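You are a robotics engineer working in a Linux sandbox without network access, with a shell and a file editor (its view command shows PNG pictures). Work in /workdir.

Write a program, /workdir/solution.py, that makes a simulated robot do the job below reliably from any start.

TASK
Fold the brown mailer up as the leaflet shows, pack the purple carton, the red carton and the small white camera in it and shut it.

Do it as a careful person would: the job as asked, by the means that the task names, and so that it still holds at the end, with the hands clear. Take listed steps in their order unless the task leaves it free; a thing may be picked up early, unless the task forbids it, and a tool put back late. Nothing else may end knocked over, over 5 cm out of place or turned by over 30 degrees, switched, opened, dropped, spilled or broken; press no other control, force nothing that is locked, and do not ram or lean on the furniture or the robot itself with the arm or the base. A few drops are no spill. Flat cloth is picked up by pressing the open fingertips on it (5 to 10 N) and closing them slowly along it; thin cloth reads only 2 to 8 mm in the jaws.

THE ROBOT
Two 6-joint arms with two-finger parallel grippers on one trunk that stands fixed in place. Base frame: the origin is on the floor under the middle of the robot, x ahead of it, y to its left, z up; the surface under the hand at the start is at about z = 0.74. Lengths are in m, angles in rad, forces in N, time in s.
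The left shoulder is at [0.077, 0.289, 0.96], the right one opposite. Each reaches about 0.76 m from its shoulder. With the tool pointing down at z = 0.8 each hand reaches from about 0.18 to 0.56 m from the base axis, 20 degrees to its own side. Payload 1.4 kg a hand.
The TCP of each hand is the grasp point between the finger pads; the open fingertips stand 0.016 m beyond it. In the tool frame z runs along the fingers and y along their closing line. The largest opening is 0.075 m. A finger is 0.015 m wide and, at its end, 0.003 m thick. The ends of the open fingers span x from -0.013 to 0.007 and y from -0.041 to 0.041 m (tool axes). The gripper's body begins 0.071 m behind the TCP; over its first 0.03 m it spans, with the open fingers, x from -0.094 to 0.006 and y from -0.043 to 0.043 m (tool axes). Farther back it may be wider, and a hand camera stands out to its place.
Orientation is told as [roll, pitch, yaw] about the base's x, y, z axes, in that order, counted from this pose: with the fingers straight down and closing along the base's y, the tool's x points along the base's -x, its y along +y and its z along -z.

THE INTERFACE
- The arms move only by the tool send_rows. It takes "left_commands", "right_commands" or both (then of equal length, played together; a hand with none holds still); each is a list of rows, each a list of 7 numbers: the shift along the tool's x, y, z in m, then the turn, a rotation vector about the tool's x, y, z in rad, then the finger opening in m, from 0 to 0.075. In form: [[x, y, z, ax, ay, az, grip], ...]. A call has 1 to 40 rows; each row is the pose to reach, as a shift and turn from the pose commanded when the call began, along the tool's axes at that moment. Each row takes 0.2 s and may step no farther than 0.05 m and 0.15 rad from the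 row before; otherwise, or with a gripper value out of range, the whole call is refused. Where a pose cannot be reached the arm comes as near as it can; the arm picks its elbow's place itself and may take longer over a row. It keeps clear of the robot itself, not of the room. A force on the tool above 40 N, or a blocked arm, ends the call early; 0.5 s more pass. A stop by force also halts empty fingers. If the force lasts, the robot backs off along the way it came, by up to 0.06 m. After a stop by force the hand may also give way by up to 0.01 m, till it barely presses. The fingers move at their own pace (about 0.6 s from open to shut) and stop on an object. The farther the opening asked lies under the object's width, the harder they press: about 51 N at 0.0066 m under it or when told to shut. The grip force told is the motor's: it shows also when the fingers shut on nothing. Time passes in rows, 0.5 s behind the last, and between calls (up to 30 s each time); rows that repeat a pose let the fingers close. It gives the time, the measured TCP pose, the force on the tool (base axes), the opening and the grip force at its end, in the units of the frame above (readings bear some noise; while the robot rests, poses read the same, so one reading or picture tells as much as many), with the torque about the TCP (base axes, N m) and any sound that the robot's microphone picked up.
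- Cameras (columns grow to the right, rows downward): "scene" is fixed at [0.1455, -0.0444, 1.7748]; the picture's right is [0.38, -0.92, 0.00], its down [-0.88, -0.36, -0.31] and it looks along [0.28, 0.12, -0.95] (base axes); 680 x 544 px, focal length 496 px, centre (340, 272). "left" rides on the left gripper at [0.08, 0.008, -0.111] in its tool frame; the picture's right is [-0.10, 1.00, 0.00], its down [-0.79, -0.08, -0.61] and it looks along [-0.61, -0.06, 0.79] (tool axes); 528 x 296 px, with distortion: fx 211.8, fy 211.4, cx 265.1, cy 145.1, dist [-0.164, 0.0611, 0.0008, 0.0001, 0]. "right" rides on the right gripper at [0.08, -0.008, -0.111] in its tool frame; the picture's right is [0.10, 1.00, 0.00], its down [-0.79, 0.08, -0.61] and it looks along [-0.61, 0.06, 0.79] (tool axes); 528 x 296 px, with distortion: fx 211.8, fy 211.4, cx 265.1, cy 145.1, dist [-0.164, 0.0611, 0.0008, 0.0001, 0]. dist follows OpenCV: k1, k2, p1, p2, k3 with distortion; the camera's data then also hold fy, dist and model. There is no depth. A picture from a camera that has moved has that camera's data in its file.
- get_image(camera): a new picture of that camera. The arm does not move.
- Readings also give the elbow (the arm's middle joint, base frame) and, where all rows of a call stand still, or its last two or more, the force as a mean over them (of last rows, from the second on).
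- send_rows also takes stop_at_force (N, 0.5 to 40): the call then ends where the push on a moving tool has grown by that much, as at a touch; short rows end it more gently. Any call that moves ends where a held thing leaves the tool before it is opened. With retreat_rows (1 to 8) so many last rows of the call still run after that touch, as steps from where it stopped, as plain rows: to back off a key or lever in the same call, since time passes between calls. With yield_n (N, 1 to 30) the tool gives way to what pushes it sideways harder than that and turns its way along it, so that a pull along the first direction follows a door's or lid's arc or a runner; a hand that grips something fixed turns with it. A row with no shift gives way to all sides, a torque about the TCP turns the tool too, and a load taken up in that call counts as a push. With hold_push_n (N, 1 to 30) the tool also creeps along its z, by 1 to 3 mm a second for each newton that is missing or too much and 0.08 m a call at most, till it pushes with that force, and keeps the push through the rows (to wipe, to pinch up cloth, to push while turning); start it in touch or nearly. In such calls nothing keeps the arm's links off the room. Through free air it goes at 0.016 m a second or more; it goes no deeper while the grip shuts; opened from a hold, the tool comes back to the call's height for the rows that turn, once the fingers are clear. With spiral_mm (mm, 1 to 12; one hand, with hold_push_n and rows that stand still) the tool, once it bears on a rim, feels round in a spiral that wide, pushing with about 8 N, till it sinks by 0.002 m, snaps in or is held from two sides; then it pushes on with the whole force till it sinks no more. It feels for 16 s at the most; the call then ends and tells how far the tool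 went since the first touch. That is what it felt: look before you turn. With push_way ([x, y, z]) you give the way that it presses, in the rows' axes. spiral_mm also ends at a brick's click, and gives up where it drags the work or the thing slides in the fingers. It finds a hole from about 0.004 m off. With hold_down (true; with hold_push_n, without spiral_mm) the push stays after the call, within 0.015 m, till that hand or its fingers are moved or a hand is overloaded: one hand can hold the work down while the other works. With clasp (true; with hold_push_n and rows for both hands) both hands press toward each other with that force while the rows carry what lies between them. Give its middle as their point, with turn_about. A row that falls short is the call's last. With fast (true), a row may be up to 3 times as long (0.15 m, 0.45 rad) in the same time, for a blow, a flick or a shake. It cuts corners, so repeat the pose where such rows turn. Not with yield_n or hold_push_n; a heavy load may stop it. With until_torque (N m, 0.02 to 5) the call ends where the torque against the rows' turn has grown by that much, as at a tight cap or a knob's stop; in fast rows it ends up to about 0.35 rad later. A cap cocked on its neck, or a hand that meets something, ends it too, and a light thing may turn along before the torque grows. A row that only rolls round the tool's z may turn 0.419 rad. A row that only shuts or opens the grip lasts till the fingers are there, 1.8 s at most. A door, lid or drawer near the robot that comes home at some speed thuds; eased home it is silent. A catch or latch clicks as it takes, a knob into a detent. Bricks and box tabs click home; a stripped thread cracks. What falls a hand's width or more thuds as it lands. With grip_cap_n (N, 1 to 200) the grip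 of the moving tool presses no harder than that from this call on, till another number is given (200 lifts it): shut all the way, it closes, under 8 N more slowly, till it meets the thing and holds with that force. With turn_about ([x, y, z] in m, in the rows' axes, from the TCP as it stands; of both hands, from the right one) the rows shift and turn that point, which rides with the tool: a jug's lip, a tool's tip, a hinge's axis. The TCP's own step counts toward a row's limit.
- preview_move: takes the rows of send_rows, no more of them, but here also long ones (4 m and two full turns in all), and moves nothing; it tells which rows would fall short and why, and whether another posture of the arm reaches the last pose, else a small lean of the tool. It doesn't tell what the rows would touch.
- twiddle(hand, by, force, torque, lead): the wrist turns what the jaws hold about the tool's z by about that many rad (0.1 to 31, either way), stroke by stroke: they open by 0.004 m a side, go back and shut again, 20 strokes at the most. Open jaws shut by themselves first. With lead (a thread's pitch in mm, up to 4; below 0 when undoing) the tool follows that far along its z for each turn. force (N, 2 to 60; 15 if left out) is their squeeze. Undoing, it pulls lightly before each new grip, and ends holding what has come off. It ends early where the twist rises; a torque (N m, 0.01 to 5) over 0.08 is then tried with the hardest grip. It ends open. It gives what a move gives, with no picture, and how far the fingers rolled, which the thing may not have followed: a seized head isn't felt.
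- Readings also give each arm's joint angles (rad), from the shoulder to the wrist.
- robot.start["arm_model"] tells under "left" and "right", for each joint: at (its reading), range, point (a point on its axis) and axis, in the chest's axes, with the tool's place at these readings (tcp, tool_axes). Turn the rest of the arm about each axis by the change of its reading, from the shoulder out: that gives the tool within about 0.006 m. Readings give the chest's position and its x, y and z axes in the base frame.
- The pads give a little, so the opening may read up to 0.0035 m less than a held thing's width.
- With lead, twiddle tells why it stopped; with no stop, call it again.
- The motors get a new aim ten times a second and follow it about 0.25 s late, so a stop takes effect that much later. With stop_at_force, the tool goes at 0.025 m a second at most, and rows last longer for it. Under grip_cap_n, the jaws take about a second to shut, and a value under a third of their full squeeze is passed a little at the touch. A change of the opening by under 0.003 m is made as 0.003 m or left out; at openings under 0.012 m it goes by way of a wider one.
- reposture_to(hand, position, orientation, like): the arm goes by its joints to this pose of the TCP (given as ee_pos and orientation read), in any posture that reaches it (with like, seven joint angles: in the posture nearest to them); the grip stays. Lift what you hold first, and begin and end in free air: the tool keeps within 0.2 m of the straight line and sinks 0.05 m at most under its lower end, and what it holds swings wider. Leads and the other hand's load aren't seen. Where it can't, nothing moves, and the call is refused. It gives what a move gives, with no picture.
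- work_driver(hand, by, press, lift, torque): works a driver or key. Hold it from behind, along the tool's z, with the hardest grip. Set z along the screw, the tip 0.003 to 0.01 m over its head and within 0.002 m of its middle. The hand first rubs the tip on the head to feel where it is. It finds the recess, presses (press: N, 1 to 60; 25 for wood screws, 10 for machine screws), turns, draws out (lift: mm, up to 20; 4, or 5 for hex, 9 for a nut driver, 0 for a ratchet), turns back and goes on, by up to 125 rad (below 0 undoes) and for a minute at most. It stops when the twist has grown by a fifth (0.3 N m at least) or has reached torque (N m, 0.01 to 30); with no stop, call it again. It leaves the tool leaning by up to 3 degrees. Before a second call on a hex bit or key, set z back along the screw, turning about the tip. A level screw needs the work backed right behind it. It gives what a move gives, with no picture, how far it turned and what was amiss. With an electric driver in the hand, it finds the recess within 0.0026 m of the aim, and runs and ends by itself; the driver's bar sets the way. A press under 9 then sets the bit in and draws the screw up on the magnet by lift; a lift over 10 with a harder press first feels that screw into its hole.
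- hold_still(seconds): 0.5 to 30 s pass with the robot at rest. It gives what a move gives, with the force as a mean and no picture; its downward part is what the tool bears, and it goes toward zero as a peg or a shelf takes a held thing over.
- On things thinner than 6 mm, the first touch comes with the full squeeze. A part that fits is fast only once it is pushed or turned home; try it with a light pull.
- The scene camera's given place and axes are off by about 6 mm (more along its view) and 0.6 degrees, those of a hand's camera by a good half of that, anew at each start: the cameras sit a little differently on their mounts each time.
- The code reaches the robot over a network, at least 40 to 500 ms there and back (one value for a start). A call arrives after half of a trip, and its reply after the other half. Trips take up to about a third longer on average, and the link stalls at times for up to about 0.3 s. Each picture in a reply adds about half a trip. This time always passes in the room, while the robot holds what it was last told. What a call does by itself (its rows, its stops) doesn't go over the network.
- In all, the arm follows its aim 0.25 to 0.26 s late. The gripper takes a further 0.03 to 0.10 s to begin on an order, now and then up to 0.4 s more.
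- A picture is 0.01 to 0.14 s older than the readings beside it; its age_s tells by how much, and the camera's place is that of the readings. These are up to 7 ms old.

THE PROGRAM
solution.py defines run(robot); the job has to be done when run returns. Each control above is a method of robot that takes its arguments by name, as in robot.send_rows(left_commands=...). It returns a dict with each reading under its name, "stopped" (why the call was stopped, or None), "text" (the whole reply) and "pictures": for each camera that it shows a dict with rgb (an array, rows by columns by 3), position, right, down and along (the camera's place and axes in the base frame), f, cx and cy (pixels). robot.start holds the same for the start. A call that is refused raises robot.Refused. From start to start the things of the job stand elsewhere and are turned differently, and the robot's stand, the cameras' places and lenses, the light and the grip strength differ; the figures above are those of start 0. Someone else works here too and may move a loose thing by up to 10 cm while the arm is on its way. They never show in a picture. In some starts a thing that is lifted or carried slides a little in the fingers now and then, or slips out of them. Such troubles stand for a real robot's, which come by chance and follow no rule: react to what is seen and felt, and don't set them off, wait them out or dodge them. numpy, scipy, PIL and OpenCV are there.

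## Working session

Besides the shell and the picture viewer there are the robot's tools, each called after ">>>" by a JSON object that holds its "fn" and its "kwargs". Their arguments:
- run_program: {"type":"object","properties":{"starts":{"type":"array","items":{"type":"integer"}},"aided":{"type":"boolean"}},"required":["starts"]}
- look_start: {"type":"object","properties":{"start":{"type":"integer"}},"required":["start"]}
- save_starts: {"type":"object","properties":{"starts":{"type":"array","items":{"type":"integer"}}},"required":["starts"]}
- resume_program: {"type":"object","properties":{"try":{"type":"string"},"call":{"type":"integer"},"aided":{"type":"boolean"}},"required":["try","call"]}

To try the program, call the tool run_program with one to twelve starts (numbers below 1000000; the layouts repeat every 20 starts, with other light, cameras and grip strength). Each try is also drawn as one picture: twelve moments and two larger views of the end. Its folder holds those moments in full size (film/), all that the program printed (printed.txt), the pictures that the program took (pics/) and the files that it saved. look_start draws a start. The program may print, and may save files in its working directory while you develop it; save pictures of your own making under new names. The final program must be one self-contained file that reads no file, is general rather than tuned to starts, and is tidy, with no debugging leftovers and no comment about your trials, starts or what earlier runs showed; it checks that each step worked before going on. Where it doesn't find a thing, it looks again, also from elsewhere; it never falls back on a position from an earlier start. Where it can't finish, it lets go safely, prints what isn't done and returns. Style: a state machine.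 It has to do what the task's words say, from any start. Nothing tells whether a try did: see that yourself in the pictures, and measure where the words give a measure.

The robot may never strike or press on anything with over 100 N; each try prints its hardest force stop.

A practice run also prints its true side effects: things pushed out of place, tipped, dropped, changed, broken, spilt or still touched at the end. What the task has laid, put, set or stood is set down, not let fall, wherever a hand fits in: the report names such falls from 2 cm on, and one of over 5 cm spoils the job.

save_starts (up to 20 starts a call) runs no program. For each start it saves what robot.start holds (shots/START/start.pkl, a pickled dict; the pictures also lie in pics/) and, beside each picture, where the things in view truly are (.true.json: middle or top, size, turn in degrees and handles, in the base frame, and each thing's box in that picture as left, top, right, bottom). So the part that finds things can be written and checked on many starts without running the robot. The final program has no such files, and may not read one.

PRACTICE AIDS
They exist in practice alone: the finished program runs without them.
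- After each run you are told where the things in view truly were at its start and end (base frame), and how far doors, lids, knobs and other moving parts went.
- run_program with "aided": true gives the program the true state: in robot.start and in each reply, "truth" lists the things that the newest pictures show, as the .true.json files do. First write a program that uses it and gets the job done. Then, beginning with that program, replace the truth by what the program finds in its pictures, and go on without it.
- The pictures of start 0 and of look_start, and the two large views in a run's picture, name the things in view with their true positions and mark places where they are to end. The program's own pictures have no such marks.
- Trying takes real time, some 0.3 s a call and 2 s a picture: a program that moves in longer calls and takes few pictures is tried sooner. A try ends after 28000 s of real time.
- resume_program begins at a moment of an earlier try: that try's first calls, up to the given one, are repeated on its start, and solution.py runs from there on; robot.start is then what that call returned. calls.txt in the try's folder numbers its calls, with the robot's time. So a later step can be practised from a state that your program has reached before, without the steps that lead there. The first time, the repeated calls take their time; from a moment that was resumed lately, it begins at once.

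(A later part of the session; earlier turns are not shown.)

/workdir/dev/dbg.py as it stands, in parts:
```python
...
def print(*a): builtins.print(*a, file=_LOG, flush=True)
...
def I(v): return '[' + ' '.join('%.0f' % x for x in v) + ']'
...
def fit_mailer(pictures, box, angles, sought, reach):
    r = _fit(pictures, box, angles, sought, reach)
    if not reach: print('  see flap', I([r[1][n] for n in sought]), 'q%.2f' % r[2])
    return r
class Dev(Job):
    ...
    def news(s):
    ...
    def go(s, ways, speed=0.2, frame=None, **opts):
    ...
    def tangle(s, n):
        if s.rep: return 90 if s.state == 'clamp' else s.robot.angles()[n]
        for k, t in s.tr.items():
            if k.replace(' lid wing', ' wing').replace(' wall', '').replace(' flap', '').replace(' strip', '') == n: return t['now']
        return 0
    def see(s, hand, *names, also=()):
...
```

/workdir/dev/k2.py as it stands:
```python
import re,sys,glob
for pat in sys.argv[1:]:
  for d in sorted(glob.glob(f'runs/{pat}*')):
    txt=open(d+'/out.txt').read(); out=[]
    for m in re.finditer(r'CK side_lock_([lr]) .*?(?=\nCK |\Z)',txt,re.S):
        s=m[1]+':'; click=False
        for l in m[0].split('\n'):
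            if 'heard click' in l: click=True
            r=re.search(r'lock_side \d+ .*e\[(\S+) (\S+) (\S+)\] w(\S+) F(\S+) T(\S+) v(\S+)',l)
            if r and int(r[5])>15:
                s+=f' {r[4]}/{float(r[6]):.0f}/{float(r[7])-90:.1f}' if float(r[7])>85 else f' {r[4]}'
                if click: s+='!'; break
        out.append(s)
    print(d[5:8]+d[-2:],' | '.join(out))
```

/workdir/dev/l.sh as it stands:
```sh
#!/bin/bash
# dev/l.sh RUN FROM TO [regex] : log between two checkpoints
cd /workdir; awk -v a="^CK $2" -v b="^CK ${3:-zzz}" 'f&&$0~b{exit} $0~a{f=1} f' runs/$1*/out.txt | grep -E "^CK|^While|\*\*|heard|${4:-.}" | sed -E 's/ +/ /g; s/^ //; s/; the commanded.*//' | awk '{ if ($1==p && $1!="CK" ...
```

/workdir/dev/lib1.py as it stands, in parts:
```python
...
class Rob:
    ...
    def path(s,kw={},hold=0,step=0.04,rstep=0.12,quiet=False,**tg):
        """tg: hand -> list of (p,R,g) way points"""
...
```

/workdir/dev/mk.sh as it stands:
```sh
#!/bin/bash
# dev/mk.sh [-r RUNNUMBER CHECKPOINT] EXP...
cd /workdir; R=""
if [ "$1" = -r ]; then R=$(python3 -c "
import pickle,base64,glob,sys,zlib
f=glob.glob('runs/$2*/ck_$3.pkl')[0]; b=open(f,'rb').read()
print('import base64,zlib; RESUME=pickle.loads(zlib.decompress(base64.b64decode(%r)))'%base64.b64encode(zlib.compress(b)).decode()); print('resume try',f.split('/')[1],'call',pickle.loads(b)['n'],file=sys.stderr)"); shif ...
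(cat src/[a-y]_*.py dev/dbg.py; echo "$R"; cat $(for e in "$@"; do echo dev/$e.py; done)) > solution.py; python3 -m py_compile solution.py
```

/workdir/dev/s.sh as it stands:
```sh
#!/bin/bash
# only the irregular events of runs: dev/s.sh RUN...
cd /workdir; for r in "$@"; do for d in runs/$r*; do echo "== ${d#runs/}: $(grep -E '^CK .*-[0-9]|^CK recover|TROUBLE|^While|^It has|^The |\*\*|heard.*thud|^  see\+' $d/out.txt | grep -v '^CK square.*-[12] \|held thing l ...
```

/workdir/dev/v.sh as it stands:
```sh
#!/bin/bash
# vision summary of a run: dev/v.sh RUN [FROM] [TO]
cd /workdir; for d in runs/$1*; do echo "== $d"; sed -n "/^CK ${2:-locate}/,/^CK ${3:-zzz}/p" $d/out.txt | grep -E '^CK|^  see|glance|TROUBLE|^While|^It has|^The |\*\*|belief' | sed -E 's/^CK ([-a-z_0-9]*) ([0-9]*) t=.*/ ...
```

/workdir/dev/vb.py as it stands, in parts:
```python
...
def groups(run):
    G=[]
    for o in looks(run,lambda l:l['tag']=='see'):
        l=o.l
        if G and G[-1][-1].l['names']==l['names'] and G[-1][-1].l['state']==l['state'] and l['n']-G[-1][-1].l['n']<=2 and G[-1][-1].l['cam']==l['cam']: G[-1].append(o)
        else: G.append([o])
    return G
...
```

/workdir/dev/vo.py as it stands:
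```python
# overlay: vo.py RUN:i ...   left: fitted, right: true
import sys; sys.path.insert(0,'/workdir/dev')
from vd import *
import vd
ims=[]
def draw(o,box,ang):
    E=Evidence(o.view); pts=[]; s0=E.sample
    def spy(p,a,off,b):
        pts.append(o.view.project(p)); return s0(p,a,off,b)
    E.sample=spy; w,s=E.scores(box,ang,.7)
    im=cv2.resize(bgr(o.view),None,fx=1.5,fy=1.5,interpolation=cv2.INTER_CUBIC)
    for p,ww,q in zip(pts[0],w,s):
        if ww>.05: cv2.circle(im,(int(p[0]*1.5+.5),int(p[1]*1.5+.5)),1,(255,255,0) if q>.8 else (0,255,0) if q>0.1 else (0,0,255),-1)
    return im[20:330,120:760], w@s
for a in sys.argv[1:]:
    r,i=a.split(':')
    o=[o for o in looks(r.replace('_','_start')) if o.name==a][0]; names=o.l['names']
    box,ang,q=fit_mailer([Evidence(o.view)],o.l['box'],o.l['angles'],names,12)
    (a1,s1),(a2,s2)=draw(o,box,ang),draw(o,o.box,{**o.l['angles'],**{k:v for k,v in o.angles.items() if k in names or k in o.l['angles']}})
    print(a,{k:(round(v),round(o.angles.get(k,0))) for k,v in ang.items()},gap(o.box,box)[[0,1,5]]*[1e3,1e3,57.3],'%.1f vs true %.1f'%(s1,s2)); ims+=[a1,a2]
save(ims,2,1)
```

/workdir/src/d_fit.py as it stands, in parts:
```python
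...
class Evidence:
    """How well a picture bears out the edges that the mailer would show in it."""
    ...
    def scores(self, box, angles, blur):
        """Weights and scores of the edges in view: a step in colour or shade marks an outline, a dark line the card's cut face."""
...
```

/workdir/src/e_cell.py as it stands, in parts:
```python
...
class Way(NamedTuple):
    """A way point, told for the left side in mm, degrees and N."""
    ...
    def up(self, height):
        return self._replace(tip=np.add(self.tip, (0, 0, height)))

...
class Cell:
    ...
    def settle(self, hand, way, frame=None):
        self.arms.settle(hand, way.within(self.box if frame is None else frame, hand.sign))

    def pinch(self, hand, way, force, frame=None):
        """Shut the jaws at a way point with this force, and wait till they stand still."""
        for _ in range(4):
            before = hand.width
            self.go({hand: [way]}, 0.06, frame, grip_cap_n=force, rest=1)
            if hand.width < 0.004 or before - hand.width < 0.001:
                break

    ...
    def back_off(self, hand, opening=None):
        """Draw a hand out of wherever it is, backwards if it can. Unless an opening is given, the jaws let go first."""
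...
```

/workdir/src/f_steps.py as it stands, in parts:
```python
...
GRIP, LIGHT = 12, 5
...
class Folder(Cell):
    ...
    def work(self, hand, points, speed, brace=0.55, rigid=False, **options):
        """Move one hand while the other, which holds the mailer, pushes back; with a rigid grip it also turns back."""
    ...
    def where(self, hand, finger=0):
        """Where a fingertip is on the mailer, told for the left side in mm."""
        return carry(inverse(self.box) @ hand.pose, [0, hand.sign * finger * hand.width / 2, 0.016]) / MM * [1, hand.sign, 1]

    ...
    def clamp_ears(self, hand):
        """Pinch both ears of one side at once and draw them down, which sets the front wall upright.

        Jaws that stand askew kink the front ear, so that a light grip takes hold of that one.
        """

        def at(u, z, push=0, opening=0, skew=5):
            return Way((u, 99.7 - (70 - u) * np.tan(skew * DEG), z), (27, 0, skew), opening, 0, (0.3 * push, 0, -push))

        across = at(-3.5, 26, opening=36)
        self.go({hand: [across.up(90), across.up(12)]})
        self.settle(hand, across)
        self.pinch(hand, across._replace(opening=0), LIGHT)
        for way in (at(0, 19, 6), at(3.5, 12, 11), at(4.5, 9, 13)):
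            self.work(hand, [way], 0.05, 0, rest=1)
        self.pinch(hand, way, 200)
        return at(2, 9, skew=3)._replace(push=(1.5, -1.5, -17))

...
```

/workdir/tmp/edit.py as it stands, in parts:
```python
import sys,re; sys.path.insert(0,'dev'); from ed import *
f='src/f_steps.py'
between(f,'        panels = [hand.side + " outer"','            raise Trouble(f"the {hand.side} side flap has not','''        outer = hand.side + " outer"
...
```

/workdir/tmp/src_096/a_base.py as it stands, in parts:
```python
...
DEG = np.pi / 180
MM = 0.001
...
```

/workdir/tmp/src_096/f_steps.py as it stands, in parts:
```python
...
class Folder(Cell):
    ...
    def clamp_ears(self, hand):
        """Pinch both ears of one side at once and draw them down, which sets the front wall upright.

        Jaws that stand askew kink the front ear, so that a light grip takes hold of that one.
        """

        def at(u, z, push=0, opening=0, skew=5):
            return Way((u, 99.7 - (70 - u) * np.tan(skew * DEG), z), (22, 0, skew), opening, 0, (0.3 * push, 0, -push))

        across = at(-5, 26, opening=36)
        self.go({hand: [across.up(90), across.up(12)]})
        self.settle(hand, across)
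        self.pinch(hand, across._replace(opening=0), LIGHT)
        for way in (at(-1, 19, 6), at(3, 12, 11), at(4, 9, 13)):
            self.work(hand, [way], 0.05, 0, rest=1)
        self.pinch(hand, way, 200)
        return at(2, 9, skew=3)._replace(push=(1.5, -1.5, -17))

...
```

>>> {"fn": "run_program", "kwargs": {"starts": [32,33,34,35], "aided": true}}

```text
start 32: the program ran to its end; ended at 1486 s after 719 calls; force stops 1, the hardest at 43 N; side effects: none; picture: runs/099_start32/film.png
truly, at the start (base frame, m): brown mailer middle [0.276, 0.034, 0.741], turned -101.0 degrees; purple carton middle [0.47, -0.195, 0.748], turned -90.0 degrees; brown mailer inside top [0.28, 0.034, 0.743], turned -101.0 degrees; red carton middle [0.577, -0.168, 0.748], turned -112.0 degrees; small white camera middle [0.454, 0.241, 0.754], turned -90.0 degrees; brown mailer left back ear middle [0.394, 0.141, 0.741], turned to 0.0 degrees (shut 90.0, open 0.0); brown mailer left outer wall middle [0.303, 0.171, 0.741], turned to 0.0 degrees (shut 90.0, open 0.0); brown mailer left wall top middle [0.31, 0.209, 0.741], turned to 0.0 degrees (shut 90.0, open 0.0); brown mailer left inner wall middle [0.317, 0.246, 0.741], turned to 0.0 degrees (shut 90.0, open 0.0); folded red t-shirt middle [0.303, -0.358, 0.771], turned -89.0 degrees; travel bottle middle [0.445, -0.386, 0.782], turned -90.0 degrees; brown mailer left lid wing middle [0.488, 0.113, 0.741], turned to 0.0 degrees (shut 90.0, open 0.0); brown mailer back wall middle [0.371, 0.016, 0.741], turned to -0.0 degrees (shut 90.0, open 0.0); folded yellow t-shirt middle [0.301, -0.355, 0.75], turned -91.0 degrees; travel bottle middle [0.503, -0.386, 0.782], turned -65.0 degrees;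 travel bottle middle [0.445, -0.328, 0.782], turned -65.0 degrees
truly, at the end (base frame, m): brown mailer middle [0.392, 0.033, 0.742], turned -108.0 degrees; purple carton middle [0.469, -0.213, 0.748], turned -91.0 degrees; brown mailer inside top [0.396, 0.032, 0.743], turned -108.0 degrees; red carton middle [0.618, -0.191, 0.748], turned -123.0 degrees; small white camera middle [0.546, 0.218, 0.754], turned -105.0 degrees; brown mailer left front ear middle [0.383, 0.142, 0.781], turned to 87.8 degrees (shut 90.0, open 0.0); brown mailer left back ear middle [0.488, 0.108, 0.785], turned to 88.7 degrees (shut 90.0, open 0.0); brown mailer left outer wall middle [0.435, 0.165, 0.742], turned to 0.0 degrees (shut 90.0, open 0.0); brown mailer front wall middle [0.326, 0.054, 0.776], turned to 76.9 degrees (shut 90.0, open 0.0); brown mailer right front ear middle [0.321, -0.048, 0.781], turned to 91.8 degrees (shut 90.0, open 0.0); brown mailer left wall top middle [0.447, 0.202, 0.742], turned to 0.1 degrees (shut 90.0, open 0.0); brown mailer left inner wall middle [0.458, 0.238, 0.748], turned to 11.0 degrees (shut 90.0, open 0.0); brown mailer right outer wall middle [0.349, -0.099, 0.742], turned to 0.1 degrees (shut 90.0, open 0.0); brown mailer right wall top middle [0.337, -0.136, 0.742], turned to -0.7 degrees (shut 90.0, open 0.0); brown mailer right inner wall middle [0.325, -0.172, 0.747], turned to 9.7 degrees (shut 90.0, open 0.0); brown mailer back wall middle [0.475, 0.006, 0.766], turned to 42.3 degrees (shut 90.0, open 0.0)
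truly, parts that move: brown mailer left back ear turns from 90 (shut) to 0 (open) degrees: 0 at the start, 0 to 172 on the way, 88.7 at the end; brown mailer left outer wall turns from 90 (shut) to 0 (open) degrees: 0 at the start, -0.1 to 2 on the way, 0 at the end; brown mailer left wall top turns from 90 (shut) to 0 (open) degrees: 0 at the start, -0.4 to 2.6 on the way, 0.1 at the end; brown mailer left inner wall turns from 90 (shut) to 0 (open) degrees: 0 at the start, 0 to 30.8 on the way, 11 at the end; brown mailer left lid wing turns from 90 (shut) to 0 (open) degrees: 0 at the start, 0 to 0.1 on the way, 0 at the end; brown mailer back wall turns from 90 (shut) to 0 (open) degrees: -0 at the start, -0 to 92.2 on the way, 42.3 at the end; brown mailer right back ear turns from 90 (shut) to 0 (open) degrees: 0 at the start, 0 to 172 on the way, 98.7 at the end; brown mailer right outer wall turns from 90 (shut) to 0 (open) degrees: 0 at the start, -0.2 to 0.4 on the way, 0.1 at the end
END hold_floor

start 33: the program ran to its end; ended at 1156 s after 584 calls; force stops 0; side effects: none; picture: runs/099_start33/film.png
truly, at the start (base frame, m): brown mailer middle [0.321, 0.004, 0.741], turned -93.0 degrees; purple carton middle [0.47, -0.195, 0.748], turned -90.0 degrees; brown mailer inside top [0.325, 0.004, 0.743], turned -93.0 degrees; red carton middle [0.61, -0.164, 0.748], turned -67.0 degrees; small white camera middle [0.448, 0.221, 0.754], turned -95.0 degrees; brown mailer right wall top middle [0.31, -0.174, 0.741], turned to 0.0 degrees (shut 90.0, open 0.0); brown mailer right outer wall middle [0.312, -0.135, 0.741], turned to 0.0 degrees (shut 90.0, open 0.0); brown mailer right back ear middle [0.409, -0.129, 0.741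], turned to 0.0 degrees (shut 90.0, open 0.0); brown mailer right inner wall middle [0.308, -0.212, 0.741], turned to 0.0 degrees (shut 90.0, open 0.0); travel bottle middle [0.445, -0.27, 0.782], turned -115.0 degrees; brown mailer left outer wall middle [0.329, 0.143, 0.741], turned to 0.0 degrees (shut 90.0, open 0.0); travel bottle middle [0.503, -0.27, 0.782], turned -90.0 degrees; brown mailer right front ear middle [0.218, -0.118, 0.741], turned to -0.0 degrees (shut 90.0, open 0.0); travel bottle middle [0.445, -0.328, 0.782], turned -65.0 degrees; brown mailer left wall top middle [0.331, 0.181, 0.741], turned to 0.0 degrees (shut 90.0, open 0.0); brown mailer right lid wing middle [0.506, -0.126, 0.741], turned to 0.0 degrees (shut 90.0, open 0.0)
truly, at the end (base frame, m): brown mailer right wall top middle [0.396, -0.105, 0.813], turned to 90.2 degrees (shut 90.0, open 0.0); brown mailer left wall top middle [0.411, 0.095, 0.813], turned to 89.8 degrees (shut 90.0, open 0.0); brown mailer right front ear middle [0.362, -0.102, 0.776], turned to 89.5 degrees (shut 90.0, open 0.0); brown mailer right outer wall middle [0.395, -0.108, 0.777], turned to 89.6 degrees (shut 90.0, open 0.0); brown mailer right lid wing middle [0.397, -0.095, 0.784], turned to 92.6 degrees (shut 90.0, open 0.0); brown mailer left outer wall middle [0.411, 0.099, 0.777], turned to 89.6 degrees (shut 90.0, open 0.0); brown mailer right inner wall middle [0.396, -0.101, 0.778], turned to 89.2 degrees (shut 90.0, open 0.0); brown mailer left lid wing middle [0.411, 0.087, 0.784], turned to 89.4 degrees (shut 90.0, open 0.0); brown mailer left inner wall middle [0.411, 0.092, 0.778], turned to 89.6 degrees (shut 90.0, open 0.0); brown mailer lid middle [0.404, -0.005, 0.81], turned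 to 91.2 degrees (shut 90.0, open 0.0); travel bottle middle [0.445, -0.27, 0.782], turned -115.0 degrees; brown mailer front wall middle [0.342, 0.0, 0.777], turned to 89.3 degrees (shut 90.0, open 0.0); brown mailer tuck flap middle [0.345, 0.0, 0.776], turned to 88.5 degrees (shut 90.0, open 0.0); brown mailer back wall middle [0.464, -0.009, 0.777], turned to 91.0 degrees (shut 90.0, open 0.0); travel bottle middle [0.503, -0.27, 0.782], turned -90.0 degrees; travel bottle middle [0.445, -0.328, 0.782], turned -65.0 degrees
truly, parts that move: brown mailer right wall top turns from 90 (shut) to 0 (open) degrees: 0 at the start, -0.5 to 91.1 on the way, 90.2 at the end; brown mailer right outer wall turns from 90 (shut) to 0 (open) degrees: 0 at the start, -1.3 to 90.4 on the way, 89.6 at the end; brown mailer right back ear turns from 90 (shut) to 0 (open) degrees: 0 at the start, 0 to 172 on the way, 89.6 at the end; brown mailer right inner wall turns from 90 (shut) to 0 (open) degrees: 0 at the start, 0 to 101.3 on the way, 89.2 at the end; brown mailer left outer wall turns from 90 (shut) to 0 (open) degrees: 0 at the start, -0.7 to 90.6 on the way, 89.6 at the end; brown mailer right front ear turns from 90 (shut) to 0 (open) degrees: -0 at the start, -6.5 to 165.2 on the way, 89.5 at the end; brown mailer left wall top turns from 90 (shut) to 0 (open) degrees: 0 at the start, -1.9 to 92.5 on the way, 89.8 at the end; brown mailer right lid wing turns from 90 (shut) to 0 (open) degrees: 0 at the start, 0 to 172 on the way, 92.6 at the end
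END inspect

start 34: the program ran to its end; ended at 1280 s after 333 calls; force stops 0; side effects: none; picture: runs/099_start34/film.png
truly, at the start (base frame, m): brown mailer middle [0.259, 0.011, 0.741], turned -88.0 degrees; purple carton middle [0.479, -0.221, 0.748], turned -106.0 degrees; brown mailer inside top [0.263, 0.011, 0.743], turned -88.0 degrees; red carton middle [0.624, -0.238, 0.748], turned -109.0 degrees; small white camera middle [0.429, 0.212, 0.754], turned -75.0 degrees; brown mailer back wall middle [0.356, 0.014, 0.741], turned to -0.0 degrees (shut 90.0, open 0.0); brown mailer left back ear middle [0.35, 0.142, 0.741], turned to 0.0 degrees (shut 90.0, open 0.0); brown mailer left outer wall middle [0.254, 0.15, 0.741], turned to 0.0 degrees (shut 90.0, open 0.0); brown mailer left wall top middle [0.252, 0.188, 0.741], turned to 0.0 degrees (shut 90.0, open 0.0); brown mailer lid middle [0.451, 0.017, 0.741], turned to -0.0 degrees (shut 90.0, open 0.0); brown mailer left lid wing middle [0.447, 0.136, 0.741], turned to 0.0 degrees (shut 90.0, open 0.0); brown mailer front wall middle [0.162, 0.007, 0.741], turned to 0.0 degrees (shut 90.0, open 0.0); brown mailer left inner wall middle [0.251, 0.227, 0.741], turned to 0.0 degrees (shut 90.0, open 0.0); brown mailer left front ear middle [0.158, 0.135, 0.741], turned to -0.0 degrees (shut 90.0, open 0.0); brown mailer right back ear middle [0.359, -0.113, 0.741], turned to 0.0 degrees (shut 90.0, open 0.0); brown mailer right wall top middle [0.265, -0.167, 0.741], turned to 0.0 degrees (shut 90.0, open 0.0)
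truly, at the end (base frame, m): brown mailer middle [0.39, -0.016, 0.741], turned -92.0 degrees; purple carton middle [0.498, -0.242, 0.748], turned -103.0 degrees; brown mailer inside top [0.394, -0.016, 0.743], turned -92.0 degrees; red carton middle [0.624, -0.238, 0.748], turned -109.0 degrees; small white camera middle [0.504, 0.207, 0.754], turned -92.0 degrees; brown mailer left front ear middle [0.353, 0.085, 0.78], turned to 91.9 degrees (shut 90.0, open 0.0); brown mailer left outer wall middle [0.395, 0.123, 0.742], turned to 0.2 degrees (shut 90.0, open 0.0); brown mailer front wall middle [0.322, -0.013, 0.776], turned to 79.2 degrees (shut 90.0, open 0.0); brown mailer left back ear middle [0.462, 0.08, 0.785], turned to 91.8 degrees (shut 90.0, open 0.0); brown mailer right front ear middle [0.345, -0.113, 0.78], turned to 91.7 degrees (shut 90.0, open 0.0); brown mailer left wall top middle [0.397, 0.162, 0.742], turned to 0.0 degrees (shut 90.0, open 0.0); brown mailer right back ear middle [0.454, -0.12, 0.785], turned to 86.2 degrees (shut 90.0, open 0.0); brown mailer right wall top middle [0.383, -0.194, 0.742], turned to 0.2 degrees (shut 90.0, open 0.0); brown mailer right inner wall middle [0.382, -0.231, 0.749], turned to 11.5 degrees (shut 90.0, open 0.0); brown mailer right outer wall middle [0.384, -0.155, 0.742], turned to 0.1 degrees (shut 90.0, open 0.0); brown mailer left inner wall middle [0.398, 0.199, 0.749], turned to 11.7 degrees (shut 90.0, open 0.0)
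truly, parts that move: brown mailer back wall turns from 90 (shut) to 0 (open) degrees: -0 at the start, -0 to 92.2 on the way, 92.2 at the end; brown mailer left back ear turns from 90 (shut) to 0 (open) degrees: 0 at the start, 0 to 172 on the way, 91.8 at the end; brown mailer left outer wall turns from 90 (shut) to 0 (open) degrees: 0 at the start, 0 to 2.2 on the way, 0.2 at the end; brown mailer left wall top turns from 90 (shut) to 0 (open) degrees: 0 at the start, -1.7 to 0.3 on the way, 0 at the end; brown mailer lid turns from 90 (shut) to 0 (open) degrees: -0 at the start, -1.7 to -0 on the way, -1.3 at the end; brown mailer left lid wing turns from 90 (shut) to 0 (open) degrees: 0 at the start, 0 to 0 on the way, 0 at the end; brown mailer front wall turns from 90 (shut) to 0 (open) degrees: 0 at the start, 0 to 139.8 on the way, 79.2 at the end; brown mailer left inner wall turns from 90 (shut) to 0 (open) degrees: 0 at the start, 0 to 32.5 on the way, 11.7 at the end
END ears_in

start 35: the program ran to its end; ended at 1159 s after 673 calls; force stops 0; side effects: none; picture: runs/099_start35/film.png
truly, at the start (base frame, m): brown mailer middle [0.322, 0.05, 0.741], turned -83.0 degrees; purple carton middle [0.524, -0.128, 0.748], turned -77.0 degrees; brown mailer inside top [0.326, 0.051, 0.743], turned -83.0 degrees; red carton middle [0.654, -0.136, 0.748], turned -81.0 degrees; small white camera middle [0.489, 0.3, 0.754], turned -80.0 degrees; brown mailer right wall top middle [0.344, -0.126, 0.741], turned to 0.0 degrees (shut 90.0, open 0.0); brown mailer right outer wall middle [0.339, -0.088, 0.741], turned to 0.0 degrees (shut 90.0, open 0.0); brown mailer right inner wall middle [0.348, -0.164, 0.741], turned to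 0.0 degrees (shut 90.0, open 0.0); brown mailer right front ear middle [0.243, -0.088, 0.741], turned to -0.0 degrees (shut 90.0, open 0.0); brown mailer left outer wall middle [0.306, 0.189, 0.741], turned to 0.0 degrees (shut 90.0, open 0.0); brown mailer right back ear middle [0.433, -0.065, 0.741], turned to 0.0 degrees (shut 90.0, open 0.0); brown mailer left front ear middle [0.212, 0.166, 0.741], turned to -0.0 degrees (shut 90.0, open 0.0); brown mailer left wall top middle [0.301, 0.227, 0.741], turned to 0.0 degrees (shut 90.0, open 0.0); folded red t-shirt middle [0.353, -0.308, 0.771], turned -89.0 degrees; brown mailer front wall middle [0.226, 0.039, 0.741], turned to 0.0 degrees (shut 90.0, open 0.0); brown mailer left back ear middle [0.402, 0.189, 0.741], turned to 0.0 degrees (shut 90.0, open 0.0)
truly, at the end (base frame, m): brown mailer right wall top middle [0.385, -0.094, 0.812], turned to 92.9 degrees (shut 90.0, open 0.0); brown mailer left wall top middle [0.395, 0.106, 0.813], turned to 88.0 degrees (shut 90.0, open 0.0); brown mailer right outer wall middle [0.385, -0.097, 0.777], turned to 89.6 degrees (shut 90.0, open 0.0); brown mailer right lid wing middle [0.387, -0.085, 0.784], turned to 91.3 degrees (shut 90.0, open 0.0); brown mailer left outer wall middle [0.396, 0.11, 0.777], turned to 89.6 degrees (shut 90.0, open 0.0); brown mailer left lid wing middle [0.396, 0.098, 0.784], turned to 90.4 degrees (shut 90.0, open 0.0); brown mailer right inner wall middle [0.386, -0.09, 0.777], turned to 86.5 degrees (shut 90.0, open 0.0); brown mailer left inner wall middle [0.395, 0.103, 0.778], turned to 91.4 degrees (shut 90.0, open 0.0); brown mailer lid middle [0.391, 0.006, 0.81], turned to 91.2 degrees (shut 90.0, open 0.0); brown mailer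 front wall middle [0.329, 0.009, 0.777], turned to 89.3 degrees (shut 90.0, open 0.0); brown mailer tuck flap middle [0.332, 0.009, 0.776], turned to 88.5 degrees (shut 90.0, open 0.0); folded red t-shirt middle [0.353, -0.308, 0.771], turned -89.0 degrees; travel bottle middle [0.495, -0.22, 0.782], turned -115.0 degrees; folded yellow t-shirt middle [0.351, -0.305, 0.75], turned -91.0 degrees; brown mailer back wall middle [0.451, 0.003, 0.777], turned to 91.0 degrees (shut 90.0, open 0.0); travel bottle middle [0.495, -0.278, 0.782], turned -65.0 degrees
truly, parts that move: brown mailer right wall top turns from 90 (shut) to 0 (open) degrees: 0 at the start, -2.9 to 97.8 on the way, 92.9 at the end; brown mailer right outer wall turns from 90 (shut) to 0 (open) degrees: 0 at the start, 0 to 90.4 on the way, 89.6 at the end; brown mailer right inner wall turns from 90 (shut) to 0 (open) degrees: 0 at the start, 0 to 104.8 on the way, 86.5 at the end; brown mailer right front ear turns from 90 (shut) to 0 (open) degrees: -0 at the start, -14 to 165 on the way, 89.6 at the end; brown mailer left outer wall turns from 90 (shut) to 0 (open) degrees: 0 at the start, -0.3 to 90.4 on the way, 89.6 at the end; brown mailer right back ear turns from 90 (shut) to 0 (open) degrees: 0 at the start, 0 to 172 on the way, 89.6 at the end; brown mailer left front ear turns from 90 (shut) to 0 (open) degrees: -0 at the start, -14 to 164.2 on the way, 89.6 at the end; brown mailer left wall top turns from 90 (shut) to 0 (open) degrees: 0 at the start, -0.7 to 92.6 on the way, 88 at the end
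END inspect
```

```bash
cd /workdir && dev/v.sh 099_start32 change_hands | cut -c1-2200; echo; dev/v.sh 099_start34 hold_floor | cut -c1-1500; echo; dev/s.sh 099_start33 099_start35 | cut -c1-1200; python3 dev/k2.py 099
```

```text
== runs/099_start32
change_hands_r@215 m3 [-3 0 -1] crease_side_l@221 m3 [-3 1 -1] front_ear_l@236 lFE:94/92 m1 [-2 1 -1] make_room_l@245  sma q83 [91 227] e[3 -2 -3] back_ear_l@247 lBE:98/99 m1 [-2 1 -1] hold_floor_l@265 m4 [-1 -0 -1] back_wall_r@271 back:92/92 m5 [-3 -0 -2] clamp_l@290 While trying to set the front wall upright and hold both walls by their ears: the mailer cannot be made out. recover_r@310 back:42/92 m11 [-2 0 -1] hold_floor_r@319 m5 [-5 0 0] back_wall_r-1@324 back:92/92 m7 [-2 -0 -1] clamp_l-1@348 front:77/78 back:91/92 m6 [3 4 1] While trying to set the front wall upright and hold both walls by their ears: the front and back walls do not stay upright. recover_r-1@366 back:41/92 m9 [-1 -1 -0] hold_floor_r-1@375 m1 [-2 -0 -0] back_wall_r-2@380 back:92/92 m3 [-3 -0 -0] clamp_l-2@403 front:78/78 back:92/92 m5 [2 2 -0] While trying to set the front wall upright and hold both walls by their ears: the front and back walls do not stay upright. recover_r-2@421 back:43/92 m6 [-1 -1 -1] hold_floor_r-2@430 m2 [-2 -1 -0] back_wall_r-3@435 back:92/92 m3 [-2 -0 -1] clamp_l-3@459 front:78/78 back:90/92 m5 [2 2 0] While trying to set the front wall upright and hold both walls by their ears: the front and back walls do not stay upright. recover_r-3@478 back:41/92 m8 [-2 -0 -1] hold_floor_r-3@487 m1 [-2 1 -1] back_wall_r-4@492 back:91/92 m3 [-2 -0 -1] clamp_l-4@517 front:77/78 back:92/92 m7 [2 3 1] While trying to set the front wall upright and hold both walls by their ears: the front and back walls do not stay upright. recover_r-4@534 back:44/92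 m7 [-1 -1 -0] hold_floor_r-4@543 m3 [-3 -0 0] back_wall_r-5@548 back:88/92 m5 [-4 1 -2] clamp_l-5@572 front:79/80 back:92/92 m8 [-0 2 -0] While trying to set the front wall upright and hold both walls by their ears: the front and back walls do not stay upright. recover_r-5@590 back:41/92 m5 [-2 -0 0] hold_floor_r-5@599 m4 [-4 1 1] back_wall_r-6@604 back:91/92 m7 [-3 2 -2] clamp_l-6@629 front:76/77 back:92/92 m9 [1 3 -0] While trying to set the front wall upright and hold both walls by their ears: the front and back walls do not stay upright. recover_r-6@646 back:42/92 m5 [-2 1 -1] hold_floor_r-6@655 m1 [-2 2 -1] back_wall_r-7@660 back:91

== runs/099_start34
hold_floor_l@193 m2 [-1 -0 0] back_wall_r@199 back:92/92 m1 [-0 0 0] clamp_l@219 front:90/90 back:92/92 m18 [1 2 1] ears_in_r@237 rFE:94/92 rBE:85/84 m2 [1 1 1] ears_in_r-1@245 While trying to turn in an ear that would keep a side flap down: the mailer cannot be made out. recover_r@253 While trying to get the hands clear andhow the mailer stands: the mailer cannot be made out. recover_r-1@262 While trying to get the hands clear andhow the mailer stands: the mailer cannot be made out. recover_r-2@271 While trying to get the hands clear andhow the mailer stands: the mailer cannot be made out. recover_r-3@280 While trying to get the hands clear andhow the mailer stands: the mailer cannot be made out. recover_r-4@289 While trying to get the hands clear andhow the mailer stands: the mailer cannot be made out. recover_r-5@298 While trying to get the hands clear andhow the mailer stands: the mailer cannot be made out. recover_r-6@307 While trying to get the hands clear andhow the mailer stands: the mailer cannot be made out. recover_r-7@316 m16 [1 3 0] ears_in_r-2@321 While trying to turn in an ear that would keep a side flap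 down: the mailer cannot be made out. It has not been possible to turn in an ear that would keep a side flap down. Not done: fold the mailer up, pack the purple carton,

== 099_start33: ! set the front wall upright and hold both walls by their ears: the front and back walls do not stay upright.|recover_l@230|back_wall_l-1@244|clamp_r-1@267|! set the front wall upright and hold both walls by their ears: the front and back walls do not stay upright.|recover_l-1@286|hold_floor_l-1@295|back_wall_l-2@300|clamp_r-2@323|ears_in_l-1@409|pick_l1-1@534|DONE t=1139
== 099_start35: make_room_r-1@163|! set the front wall upright and hold both walls by their ears: the front and back walls do not stay upright.|recover_l@229|back_wall_l-1@243|clamp_r-1@267|! set the front wall upright and hold both walls by their ears: the front and back walls do not stay upright.|recover_l-1@285|hold_floor_l-1@294|back_wall_l-2@299|clamp_r-2@323|! set the front wall upright and hold both walls by their ears: the front and back walls do not stay upright.|recover_l-2@340|hold_floor_l-2@349|back_wall_l-3@354|clamp_r-3@376|ears_in_r-1@437|ears_in_l-1@482|pick_r2-1@578|DONE t=1144
09932 
09933 l: 10.4/92/7.0! | r: 13.5!
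09934 
09935 l: 10.1/91/6.9! | r: 8.7/76/7.1 9.2/78/6.9 8.8/78/6.9 9.5/81/7.0!
```

```bash
cd /workdir && cat > dev/c.sh <<'E'
#!/bin/bash
cd /workdir; for r in "$@"; do for f in runs/$r*/out.txt; do d=$(dirname $f); awk '/^CK clamp/{s=$2;t=""} s&&/pinch.* [0-9]+ [lr]\[-[0-9] 9[0-9] 2[0-9]\]/{match($0,/e\[[^]]*\] w[0-9.]+/); p=substr($0,RSTART+1,RLENGTH-1)} s&&/pinch|clamp_ears/{for(i=1;i<=NF;i++) if ($i ~ /^([lr][FB]E|front|back)=/) t=t " " $i} s&&/clamp_ears/{match($0,/e\[[^]]*\] w[0-9.]+/); q=substr($0,RSTART+1,RLENGTH-1)} s&&/see.* front:/{print s,p,q,t,"=>",$2,$3,$5,$6,$7; s=""}' $f | sed "s/^clamp_/${d:5:3}_${d##*start} /"; done; done
E
chmod +x dev/c.sh; dev/c.sh 099 096_start3[23]
```

```text
099_32 l-1 [2 -0 -0] w3.2 [-1 -0 -4] w3.6  lFE=96 lBE=97 lFE=98 => front:77/78 back:91/92 [3 4 1]
099_32 l-2 [3 1 1] w3.2 [2 1 -3] w3.2  lFE=96 lBE=95 front=86 front=92 => front:78/78 back:92/92 [2 2 -0]
099_32 l-3 [2 0 2] w3.2 [1 2 -4] w3.4  lFE=96 => front:78/78 back:90/92 [2 2 0]
099_32 l-4 [-0 2 0] w3.2 [0 2 -3] w3.4  lFE=97 front=76 lFE=95 front=87 => front:77/78 back:92/92 [2 3 1]
099_32 l-5 [1 4 -1] w2.8 [-2 4 -3] w3.2  lFE=96 lBE=91 lFE=92 front=83 => front:79/80 back:92/92 [-0 2 -0]
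099_32 l-6 [1 2 -0] w3.0 [-2 3 -3] w3.2  => front:76/77 back:92/92 [1 3 -0]
099_32 l-7 [-8 3 -5] w2.8 [-9 5 10] w2.8  lBE=89 lFE=88 => front:91/91 back:44/43 [2 4 -0]
099_33 r [3 -2 2] w2.9 [-1 -0 -3] w3.6  rBE=98 rFE=99 => front:81/80 back:92/92 [1 -0 -1]
099_33 r-1 [-1 5 -4] w2.3 [-5 8 -4] w3.2  rBE=89 rFE=90 front=85 => front:79/80 back:94/92 [1 0 1]
099_33 r-2 [-4 3 -6] w2.9 [-7 5 -4] w3.2  front=88 front=86 => front:86/86 back:93/92 [0 1 1]
099_34 l [1 -4 2] w3.4 [-3 -2 11] w3.4  lFE=100 front=81 front=86 front=88 => front:90/90 back:92/92 [1 2 1]
099_35 r [0 -3 -0] w3.1 [0 -1 -1] w3.6  rFE=99 front=80 front=88 => front:84/82 back:92/92 [0 -2 -1]
099_35 r-1 [2 -2 2] w3.2 [2 -1 -2] w3.5  rFE=98 rBE=96 front=92 => front:83/83 back:94/92 [1 -3 -1]
099_35 r-2 [2 2 1] w2.6 [0 3 -2] w3.2  rBE=93 front=89 front=81 => front:80/81 back:93/92 [-0 -4 -1]
099_35 r-3 [-1 4 -0] w2.7 [-8 5 11] w2.7  rFE=91 rBE=90 front=83 front=87 => front:90/90 back:97/92 [1 2 -1]
096_32 l [2 -1 1] w3.4 [-1 -0 7] w3.0  lBE=97 lFE=98 front=84 front=88 front=90 => front:91/91 back:91/92 [2 1 0]
096_33 r [-3 4 -0] w2.5 [-5 7 -3] w3.2  rBE=90 rFE=91 front=88 lBE=74 front=92 => front:92/92 back:94/92 [1 2 1]
```

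```bash
cd /workdir && python3 - <<'E'
import sys; sys.path.insert(0,'dev'); from ed import *
f='src/f_steps.py'
sub(f,"(27, 0, skew), opening","(22, 0, skew), opening")
sub(f,"across = at(-3.5, 26, opening=36)","across = at(-5, 26, opening=36)")
sub(f,"for way in (at(0, 19, 6), at(3.5, 12, 11), at(4.5, 9, 13)):","for way in (at(-1, 19, 6), at(3, 12, 11), at(4, 9, 13)):")
E
cat > dev/e41.py <<'E'
def HOOK(s, tag, state):
    hand = s.second; S = hand.side
    def A():
        s.news(); return '%.0f/%.0f/%.0f' % (s.tangle('front'), s.tangle(S + ' front ear'), s.tangle(S + ' back ear'))
    for tilt, shift, sk, z0 in [(22, 0, 5, 26), (22, -3, 5, 26), (22, 3, 5, 26), (16, 0, 5, 26), (16, -3, 5, 26), (27, -2, 5, 26), (22, 0, 8, 26), (22, -3, 8, 26), (22, -6, 5, 26), (10, -2, 5, 26), (22, 0, 5, 26)]:
        def at(u, z, push=0, opening=0, skew=sk):
            return Way((u + shift, 99.7 - (70 - u) * np.tan(skew * DEG), z), (tilt, 0, skew), opening, 0, (0.3 * push, 0, -push))
        across = at(-5, z0, opening=36)
        try:
            s.go({hand: [across.up(90), across.up(12)]}); s.settle(hand, across); s.pinch(hand, across._replace(opening=0), LIGHT); a = A(); p = s.where(hand)
            for way in (at(-1, 19, 6), at(3, 12, 11), at(4, 9, 13)): s.work(hand, [way], 0.05, 0, rest=1)
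            b = A(); q = s.where(hand); s.pinch(hand, way, 200); held = at(2, 9, skew=sk - 2)._replace(push=(1.5, -1.5, -17)); s.go({hand: [held]}, 0.06, rest=15)
            print('X', tilt, shift, sk, '|', a, I(p), '|', b, I(q), '|', A(), I(s.where(hand)), 'w%.1f' % (hand.width / MM))
            s.go({hand: [held._replace(push=(0, 0, 0)), held._replace(push=(0, 0, 0), opening=30), across.up(60)]}, 0.1)
        except Trouble as t: print('X', tilt, shift, t); s.back_off(hand)
    raise StopIteration
E
dev/mk.sh -r 099_start32 clamp_l go e41
```

```text
resume try 099_start32 call 290
```

>>> {"fn": "resume_program", "kwargs": {"try": "099_start32", "call": 290, "aided": true}}

```text
start 32: the program ran to its end; ended at 749 s after 135 calls; force stops 2, the hardest at 45 N; side effects: mailer right back ear is still touched; mailer right dust is still touched; picture: runs/100_start32/film.png
truly, at the start (base frame, m): brown mailer middle [0.276, 0.034, 0.741], turned -101.0 degrees; purple carton middle [0.47, -0.195, 0.748], turned -90.0 degrees; brown mailer inside top [0.28, 0.034, 0.743], turned -101.0 degrees; red carton middle [0.577, -0.168, 0.748], turned -112.0 degrees; small white camera middle [0.454, 0.241, 0.754], turned -90.0 degrees; brown mailer left back ear middle [0.394, 0.141, 0.741], turned to 0.0 degrees (shut 90.0, open 0.0); brown mailer left outer wall middle [0.303, 0.171, 0.741], turned to 0.0 degrees (shut 90.0, open 0.0); brown mailer left wall top middle [0.31, 0.209, 0.741], turned to 0.0 degrees (shut 90.0, open 0.0); brown mailer left inner wall middle [0.317, 0.246, 0.741], turned to 0.0 degrees (shut 90.0, open 0.0); folded red t-shirt middle [0.303, -0.358, 0.771], turned -89.0 degrees; travel bottle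 middle [0.445, -0.386, 0.782], turned -90.0 degrees; brown mailer left lid wing middle [0.488, 0.113, 0.741], turned to 0.0 degrees (shut 90.0, open 0.0); brown mailer back wall middle [0.371, 0.016, 0.741], turned to -0.0 degrees (shut 90.0, open 0.0); folded yellow t-shirt middle [0.301, -0.355, 0.75], turned -91.0 degrees; travel bottle middle [0.503, -0.386, 0.782], turned -65.0 degrees; travel bottle middle [0.445, -0.328, 0.782], turned -65.0 degrees
truly, at the end (base frame, m): brown mailer middle [0.407, 0.012, 0.741], turned -106.0 degrees; purple carton middle [0.469, -0.213, 0.748], turned -91.0 degrees; brown mailer inside top [0.41, 0.011, 0.743], turned -106.0 degrees; red carton middle [0.618, -0.191, 0.748], turned -123.0 degrees; small white camera middle [0.56, 0.217, 0.754], turned -101.0 degrees; brown mailer right back ear middle [0.408, -0.1, 0.775], turned to 74.7 degrees (shut 90.0, open 0.0); brown mailer right front ear middle [0.338, -0.071, 0.781], turned to 91.9 degrees (shut 90.0, open 0.0); brown mailer right outer wall middle [0.367, -0.121, 0.742], turned to 0.0 degrees (shut 90.0, open 0.0); brown mailer left front ear middle [0.395, 0.123, 0.781], turned to 83.7 degrees (shut 90.0, open 0.0); brown mailer right wall top middle [0.356, -0.158, 0.742], turned to -0.1 degrees (shut 90.0, open 0.0); brown mailer left back ear middle [0.465, 0.094, 0.775], turned to 101.2 degrees (shut 90.0, open 0.0); brown mailer left lid wing middle [0.496, 0.11, 0.873], turned to -0.2 degrees (shut 90.0, open 0.0); brown mailer right lid wing middle [0.429, -0.118, 0.873], turned to -1.7 degrees (shut 90.0, open 0.0); brown mailer right inner wall middle [0.346, -0.194, 0.748], turned to 10.7 degrees (shut 90.0, open 0.0); brown mailer left outer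 wall middle [0.446, 0.146, 0.741], turned to -0.0 degrees (shut 90.0, open 0.0); brown mailer front wall middle [0.34, 0.032, 0.776], turned to 76.9 degrees (shut 90.0, open 0.0)
truly, parts that move: brown mailer left back ear turns from 90 (shut) to 0 (open) degrees: 0 at the start, 0 to 172 on the way, 101.2 at the end; brown mailer left outer wall turns from 90 (shut) to 0 (open) degrees: 0 at the start, -0.1 to 0.2 on the way, -0 at the end; brown mailer left wall top turns from 90 (shut) to 0 (open) degrees: 0 at the start, -0.4 to 2.6 on the way, 0.2 at the end; brown mailer left inner wall turns from 90 (shut) to 0 (open) degrees: 0 at the start, 0 to 30.8 on the way, 11 at the end; brown mailer left lid wing turns from 90 (shut) to 0 (open) degrees: 0 at the start, -0.2 to 0.1 on the way, -0.2 at the end; brown mailer back wall turns from 90 (shut) to 0 (open) degrees: -0 at the start, -0 to 92.2 on the way, 92.2 at the end; brown mailer right back ear turns from 90 (shut) to 0 (open) degrees: 0 at the start, 0 to 172 on the way, 74.7 at the end; brown mailer right outer wall turns from 90 (shut) to 0 (open) degrees: 0 at the start, 0 to 0.2 on the way, 0 at the end
```

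```bash
cd /workdir && grep -E "^X" runs/100*/out.txt; cat > tmp/t5.py <<'E'
import sys; sys.path.insert(0,'/workdir/dev')
from vb import *
for G in groups('099_start34'):
    o=G[0]
    if o.l['state'] in('clamp','ears_in','recover','back_wall') and int(o.name.split(':')[1])<56:
        out=[]
        for x in G:
            E=Evidence(x.view); w,s=E.scores(x.box,x.angles,.7); b,a,q=fit_mailer([E],x.l['box'],x.l['angles'],x.l['names'],12); out.append('%s true%.2f fit%.2f'%(x.name[-2:],w@s/w.sum(),q))
        print(o.l['state'],*out)
E
python3 tmp/t5.py
```

```text
X 22 0 5 | 77/92/98 [-7 93 23] | 77/92/98 [1 93 6] | 77/92/96 [-1 94 5] w2.6
X 22 -3 5 | 77/92/92 [-7 98 28] | 77/92/93 [-5 98 25] | 77/92/92 [-6 99 26] w2.0
X 22 3 5 | 77/92/92 [-8 97 22] | 77/92/89 [0 99 6] | 77/92/89 [-1 99 5] w2.2
X 16 0 5 | 77/92/86 [-10 97 22] | 77/92/87 [0 98 5] | 77/92/87 [-0 98 5] w2.0
X 16 -3 5 | 77/92/87 [-10 96 23] | 77/92/86 [-3 100 19] | 77/92/86 [-4 98 18] w2.0
X 27 -2 5 | 77/92/88 [-6 96 28] | 77/92/88 [1 98 10] | 77/92/88 [-1 96 9] w2.2
X 22 0 8 | 77/92/88 [-5 90 27] | 77/92/88 [1 98 19] | 77/92/88 [0 96 18] w2.4
X 22 -3 8 | 77/92/88 [-10 94 26] | 77/92/88 [-3 96 11] | 77/92/88 [-3 95 11] w2.4
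X 22 -6 5 | 77/92/88 [-10 94 26] | 77/92/88 [-2 95 9] | 77/92/89 [-3 95 9] w2.4
X 10 -2 5 | 77/92/89 [-10 95 25] | 77/92/89 [-6 96 20] | 77/92/89 [-7 95 20] w2.0
X 22 0 5 | 77/92/98 [-5 96 26] | 77/92/98 [4 96 6] | 77/92/98 [2 96 6] w2.2
back_wall 38 true0.34 fit0.33 39 true0.34 fit0.39
clamp 40 true0.12 fit0.26 41 true0.04 fit0.13
ears_in 42 true0.13 fit0.26 43 true0.05 fit0.15
ears_in 44 true0.10 fit0.20 45 true-0.01 fit0.07 46 true-0.01 fit0.11 47 true-0.01 fit0.05
recover 48 true-0.00 fit0.09 49 true-0.03 fit0.07 50 true-0.01 fit-0.01
recover 51 true0.01 fit0.05 52 true-0.02 fit0.05 53 true-0.02 fit-0.04
recover 54 true0.05 fit0.05 55 true-0.03 fit0.15 56 true-0.01 fit0.01
```

```bash
cd /workdir && python3 dev/vo.py 099_34:42 099_34:44 099_34:45 | cut -c1-400; dev/l.sh 099_start34 ears_in_r recover '.' 900
```

```text
099_34:42 {'right inner': (14, 11), 'front': (90, 90), 'right front ear': (92, 92), 'right back ear': (84, 84), 'left inner': (14, 12), 'left front ear': (93, 97), 'left back ear': (99, 97), 'lid': (-2, -1), 'back': (92, 92)} [1.  1.5 0.7] 77.3 vs true 33.9
099_34:44 {'right inner': (14, 12), 'front': (84, 82), 'right front ear': (97, 92), 'right back ear': (88, 86), 'left inner': (14, 12), 'left front ear': (93, 95), 'left back ear': (99, 96), 'lid': (2, -1), 'back': (89, 92)} [-2.5 -0.4  1.7] 57.1 vs true 32.8
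099_34:45 {'right inner': (14, 12), 'front': (85, 82), 'right front ear': (100, 92), 'right back ear': (87, 86), 'left inner': (14, 12), 'left front ear': (93, 95), 'left back ear': (99, 96), 'lid': (-3, -1), 'back': (92, 92)} [-1.5  1.3 -0.2] 12.6 vs true -2.2
CK ears_in_r 237 t=321|see rFE:94/92 rBE:85/84 m2 [1 1 1] #|push_ear_in 243 r[30 124 50] e[-3 1 -3] w0.0 F1|244 r[30 76 50] e[6 24 -4] w0.0 F4 rBE=86 louter=0 lFE=96 front=82 box+[4 2 -1 3 -1] purcar+[14 4 0 1 0]|245 r[26 118 120] e[2 0 2] w0.0 F-1 lBE=96
ears_in_r-1 245 t=337|see 250 r[0 170 135] e[-0 0 -1] w75.0 F-1 lBE=94 lFE=94 box+[-3 0 2 -3 1]|252 r[-15 150 125] e[-1 13 2] w75.0 F2 louter=2 rW=-0|While trying to turn in an ear that would keep a side flap down: the mailer cannot be made out.
```

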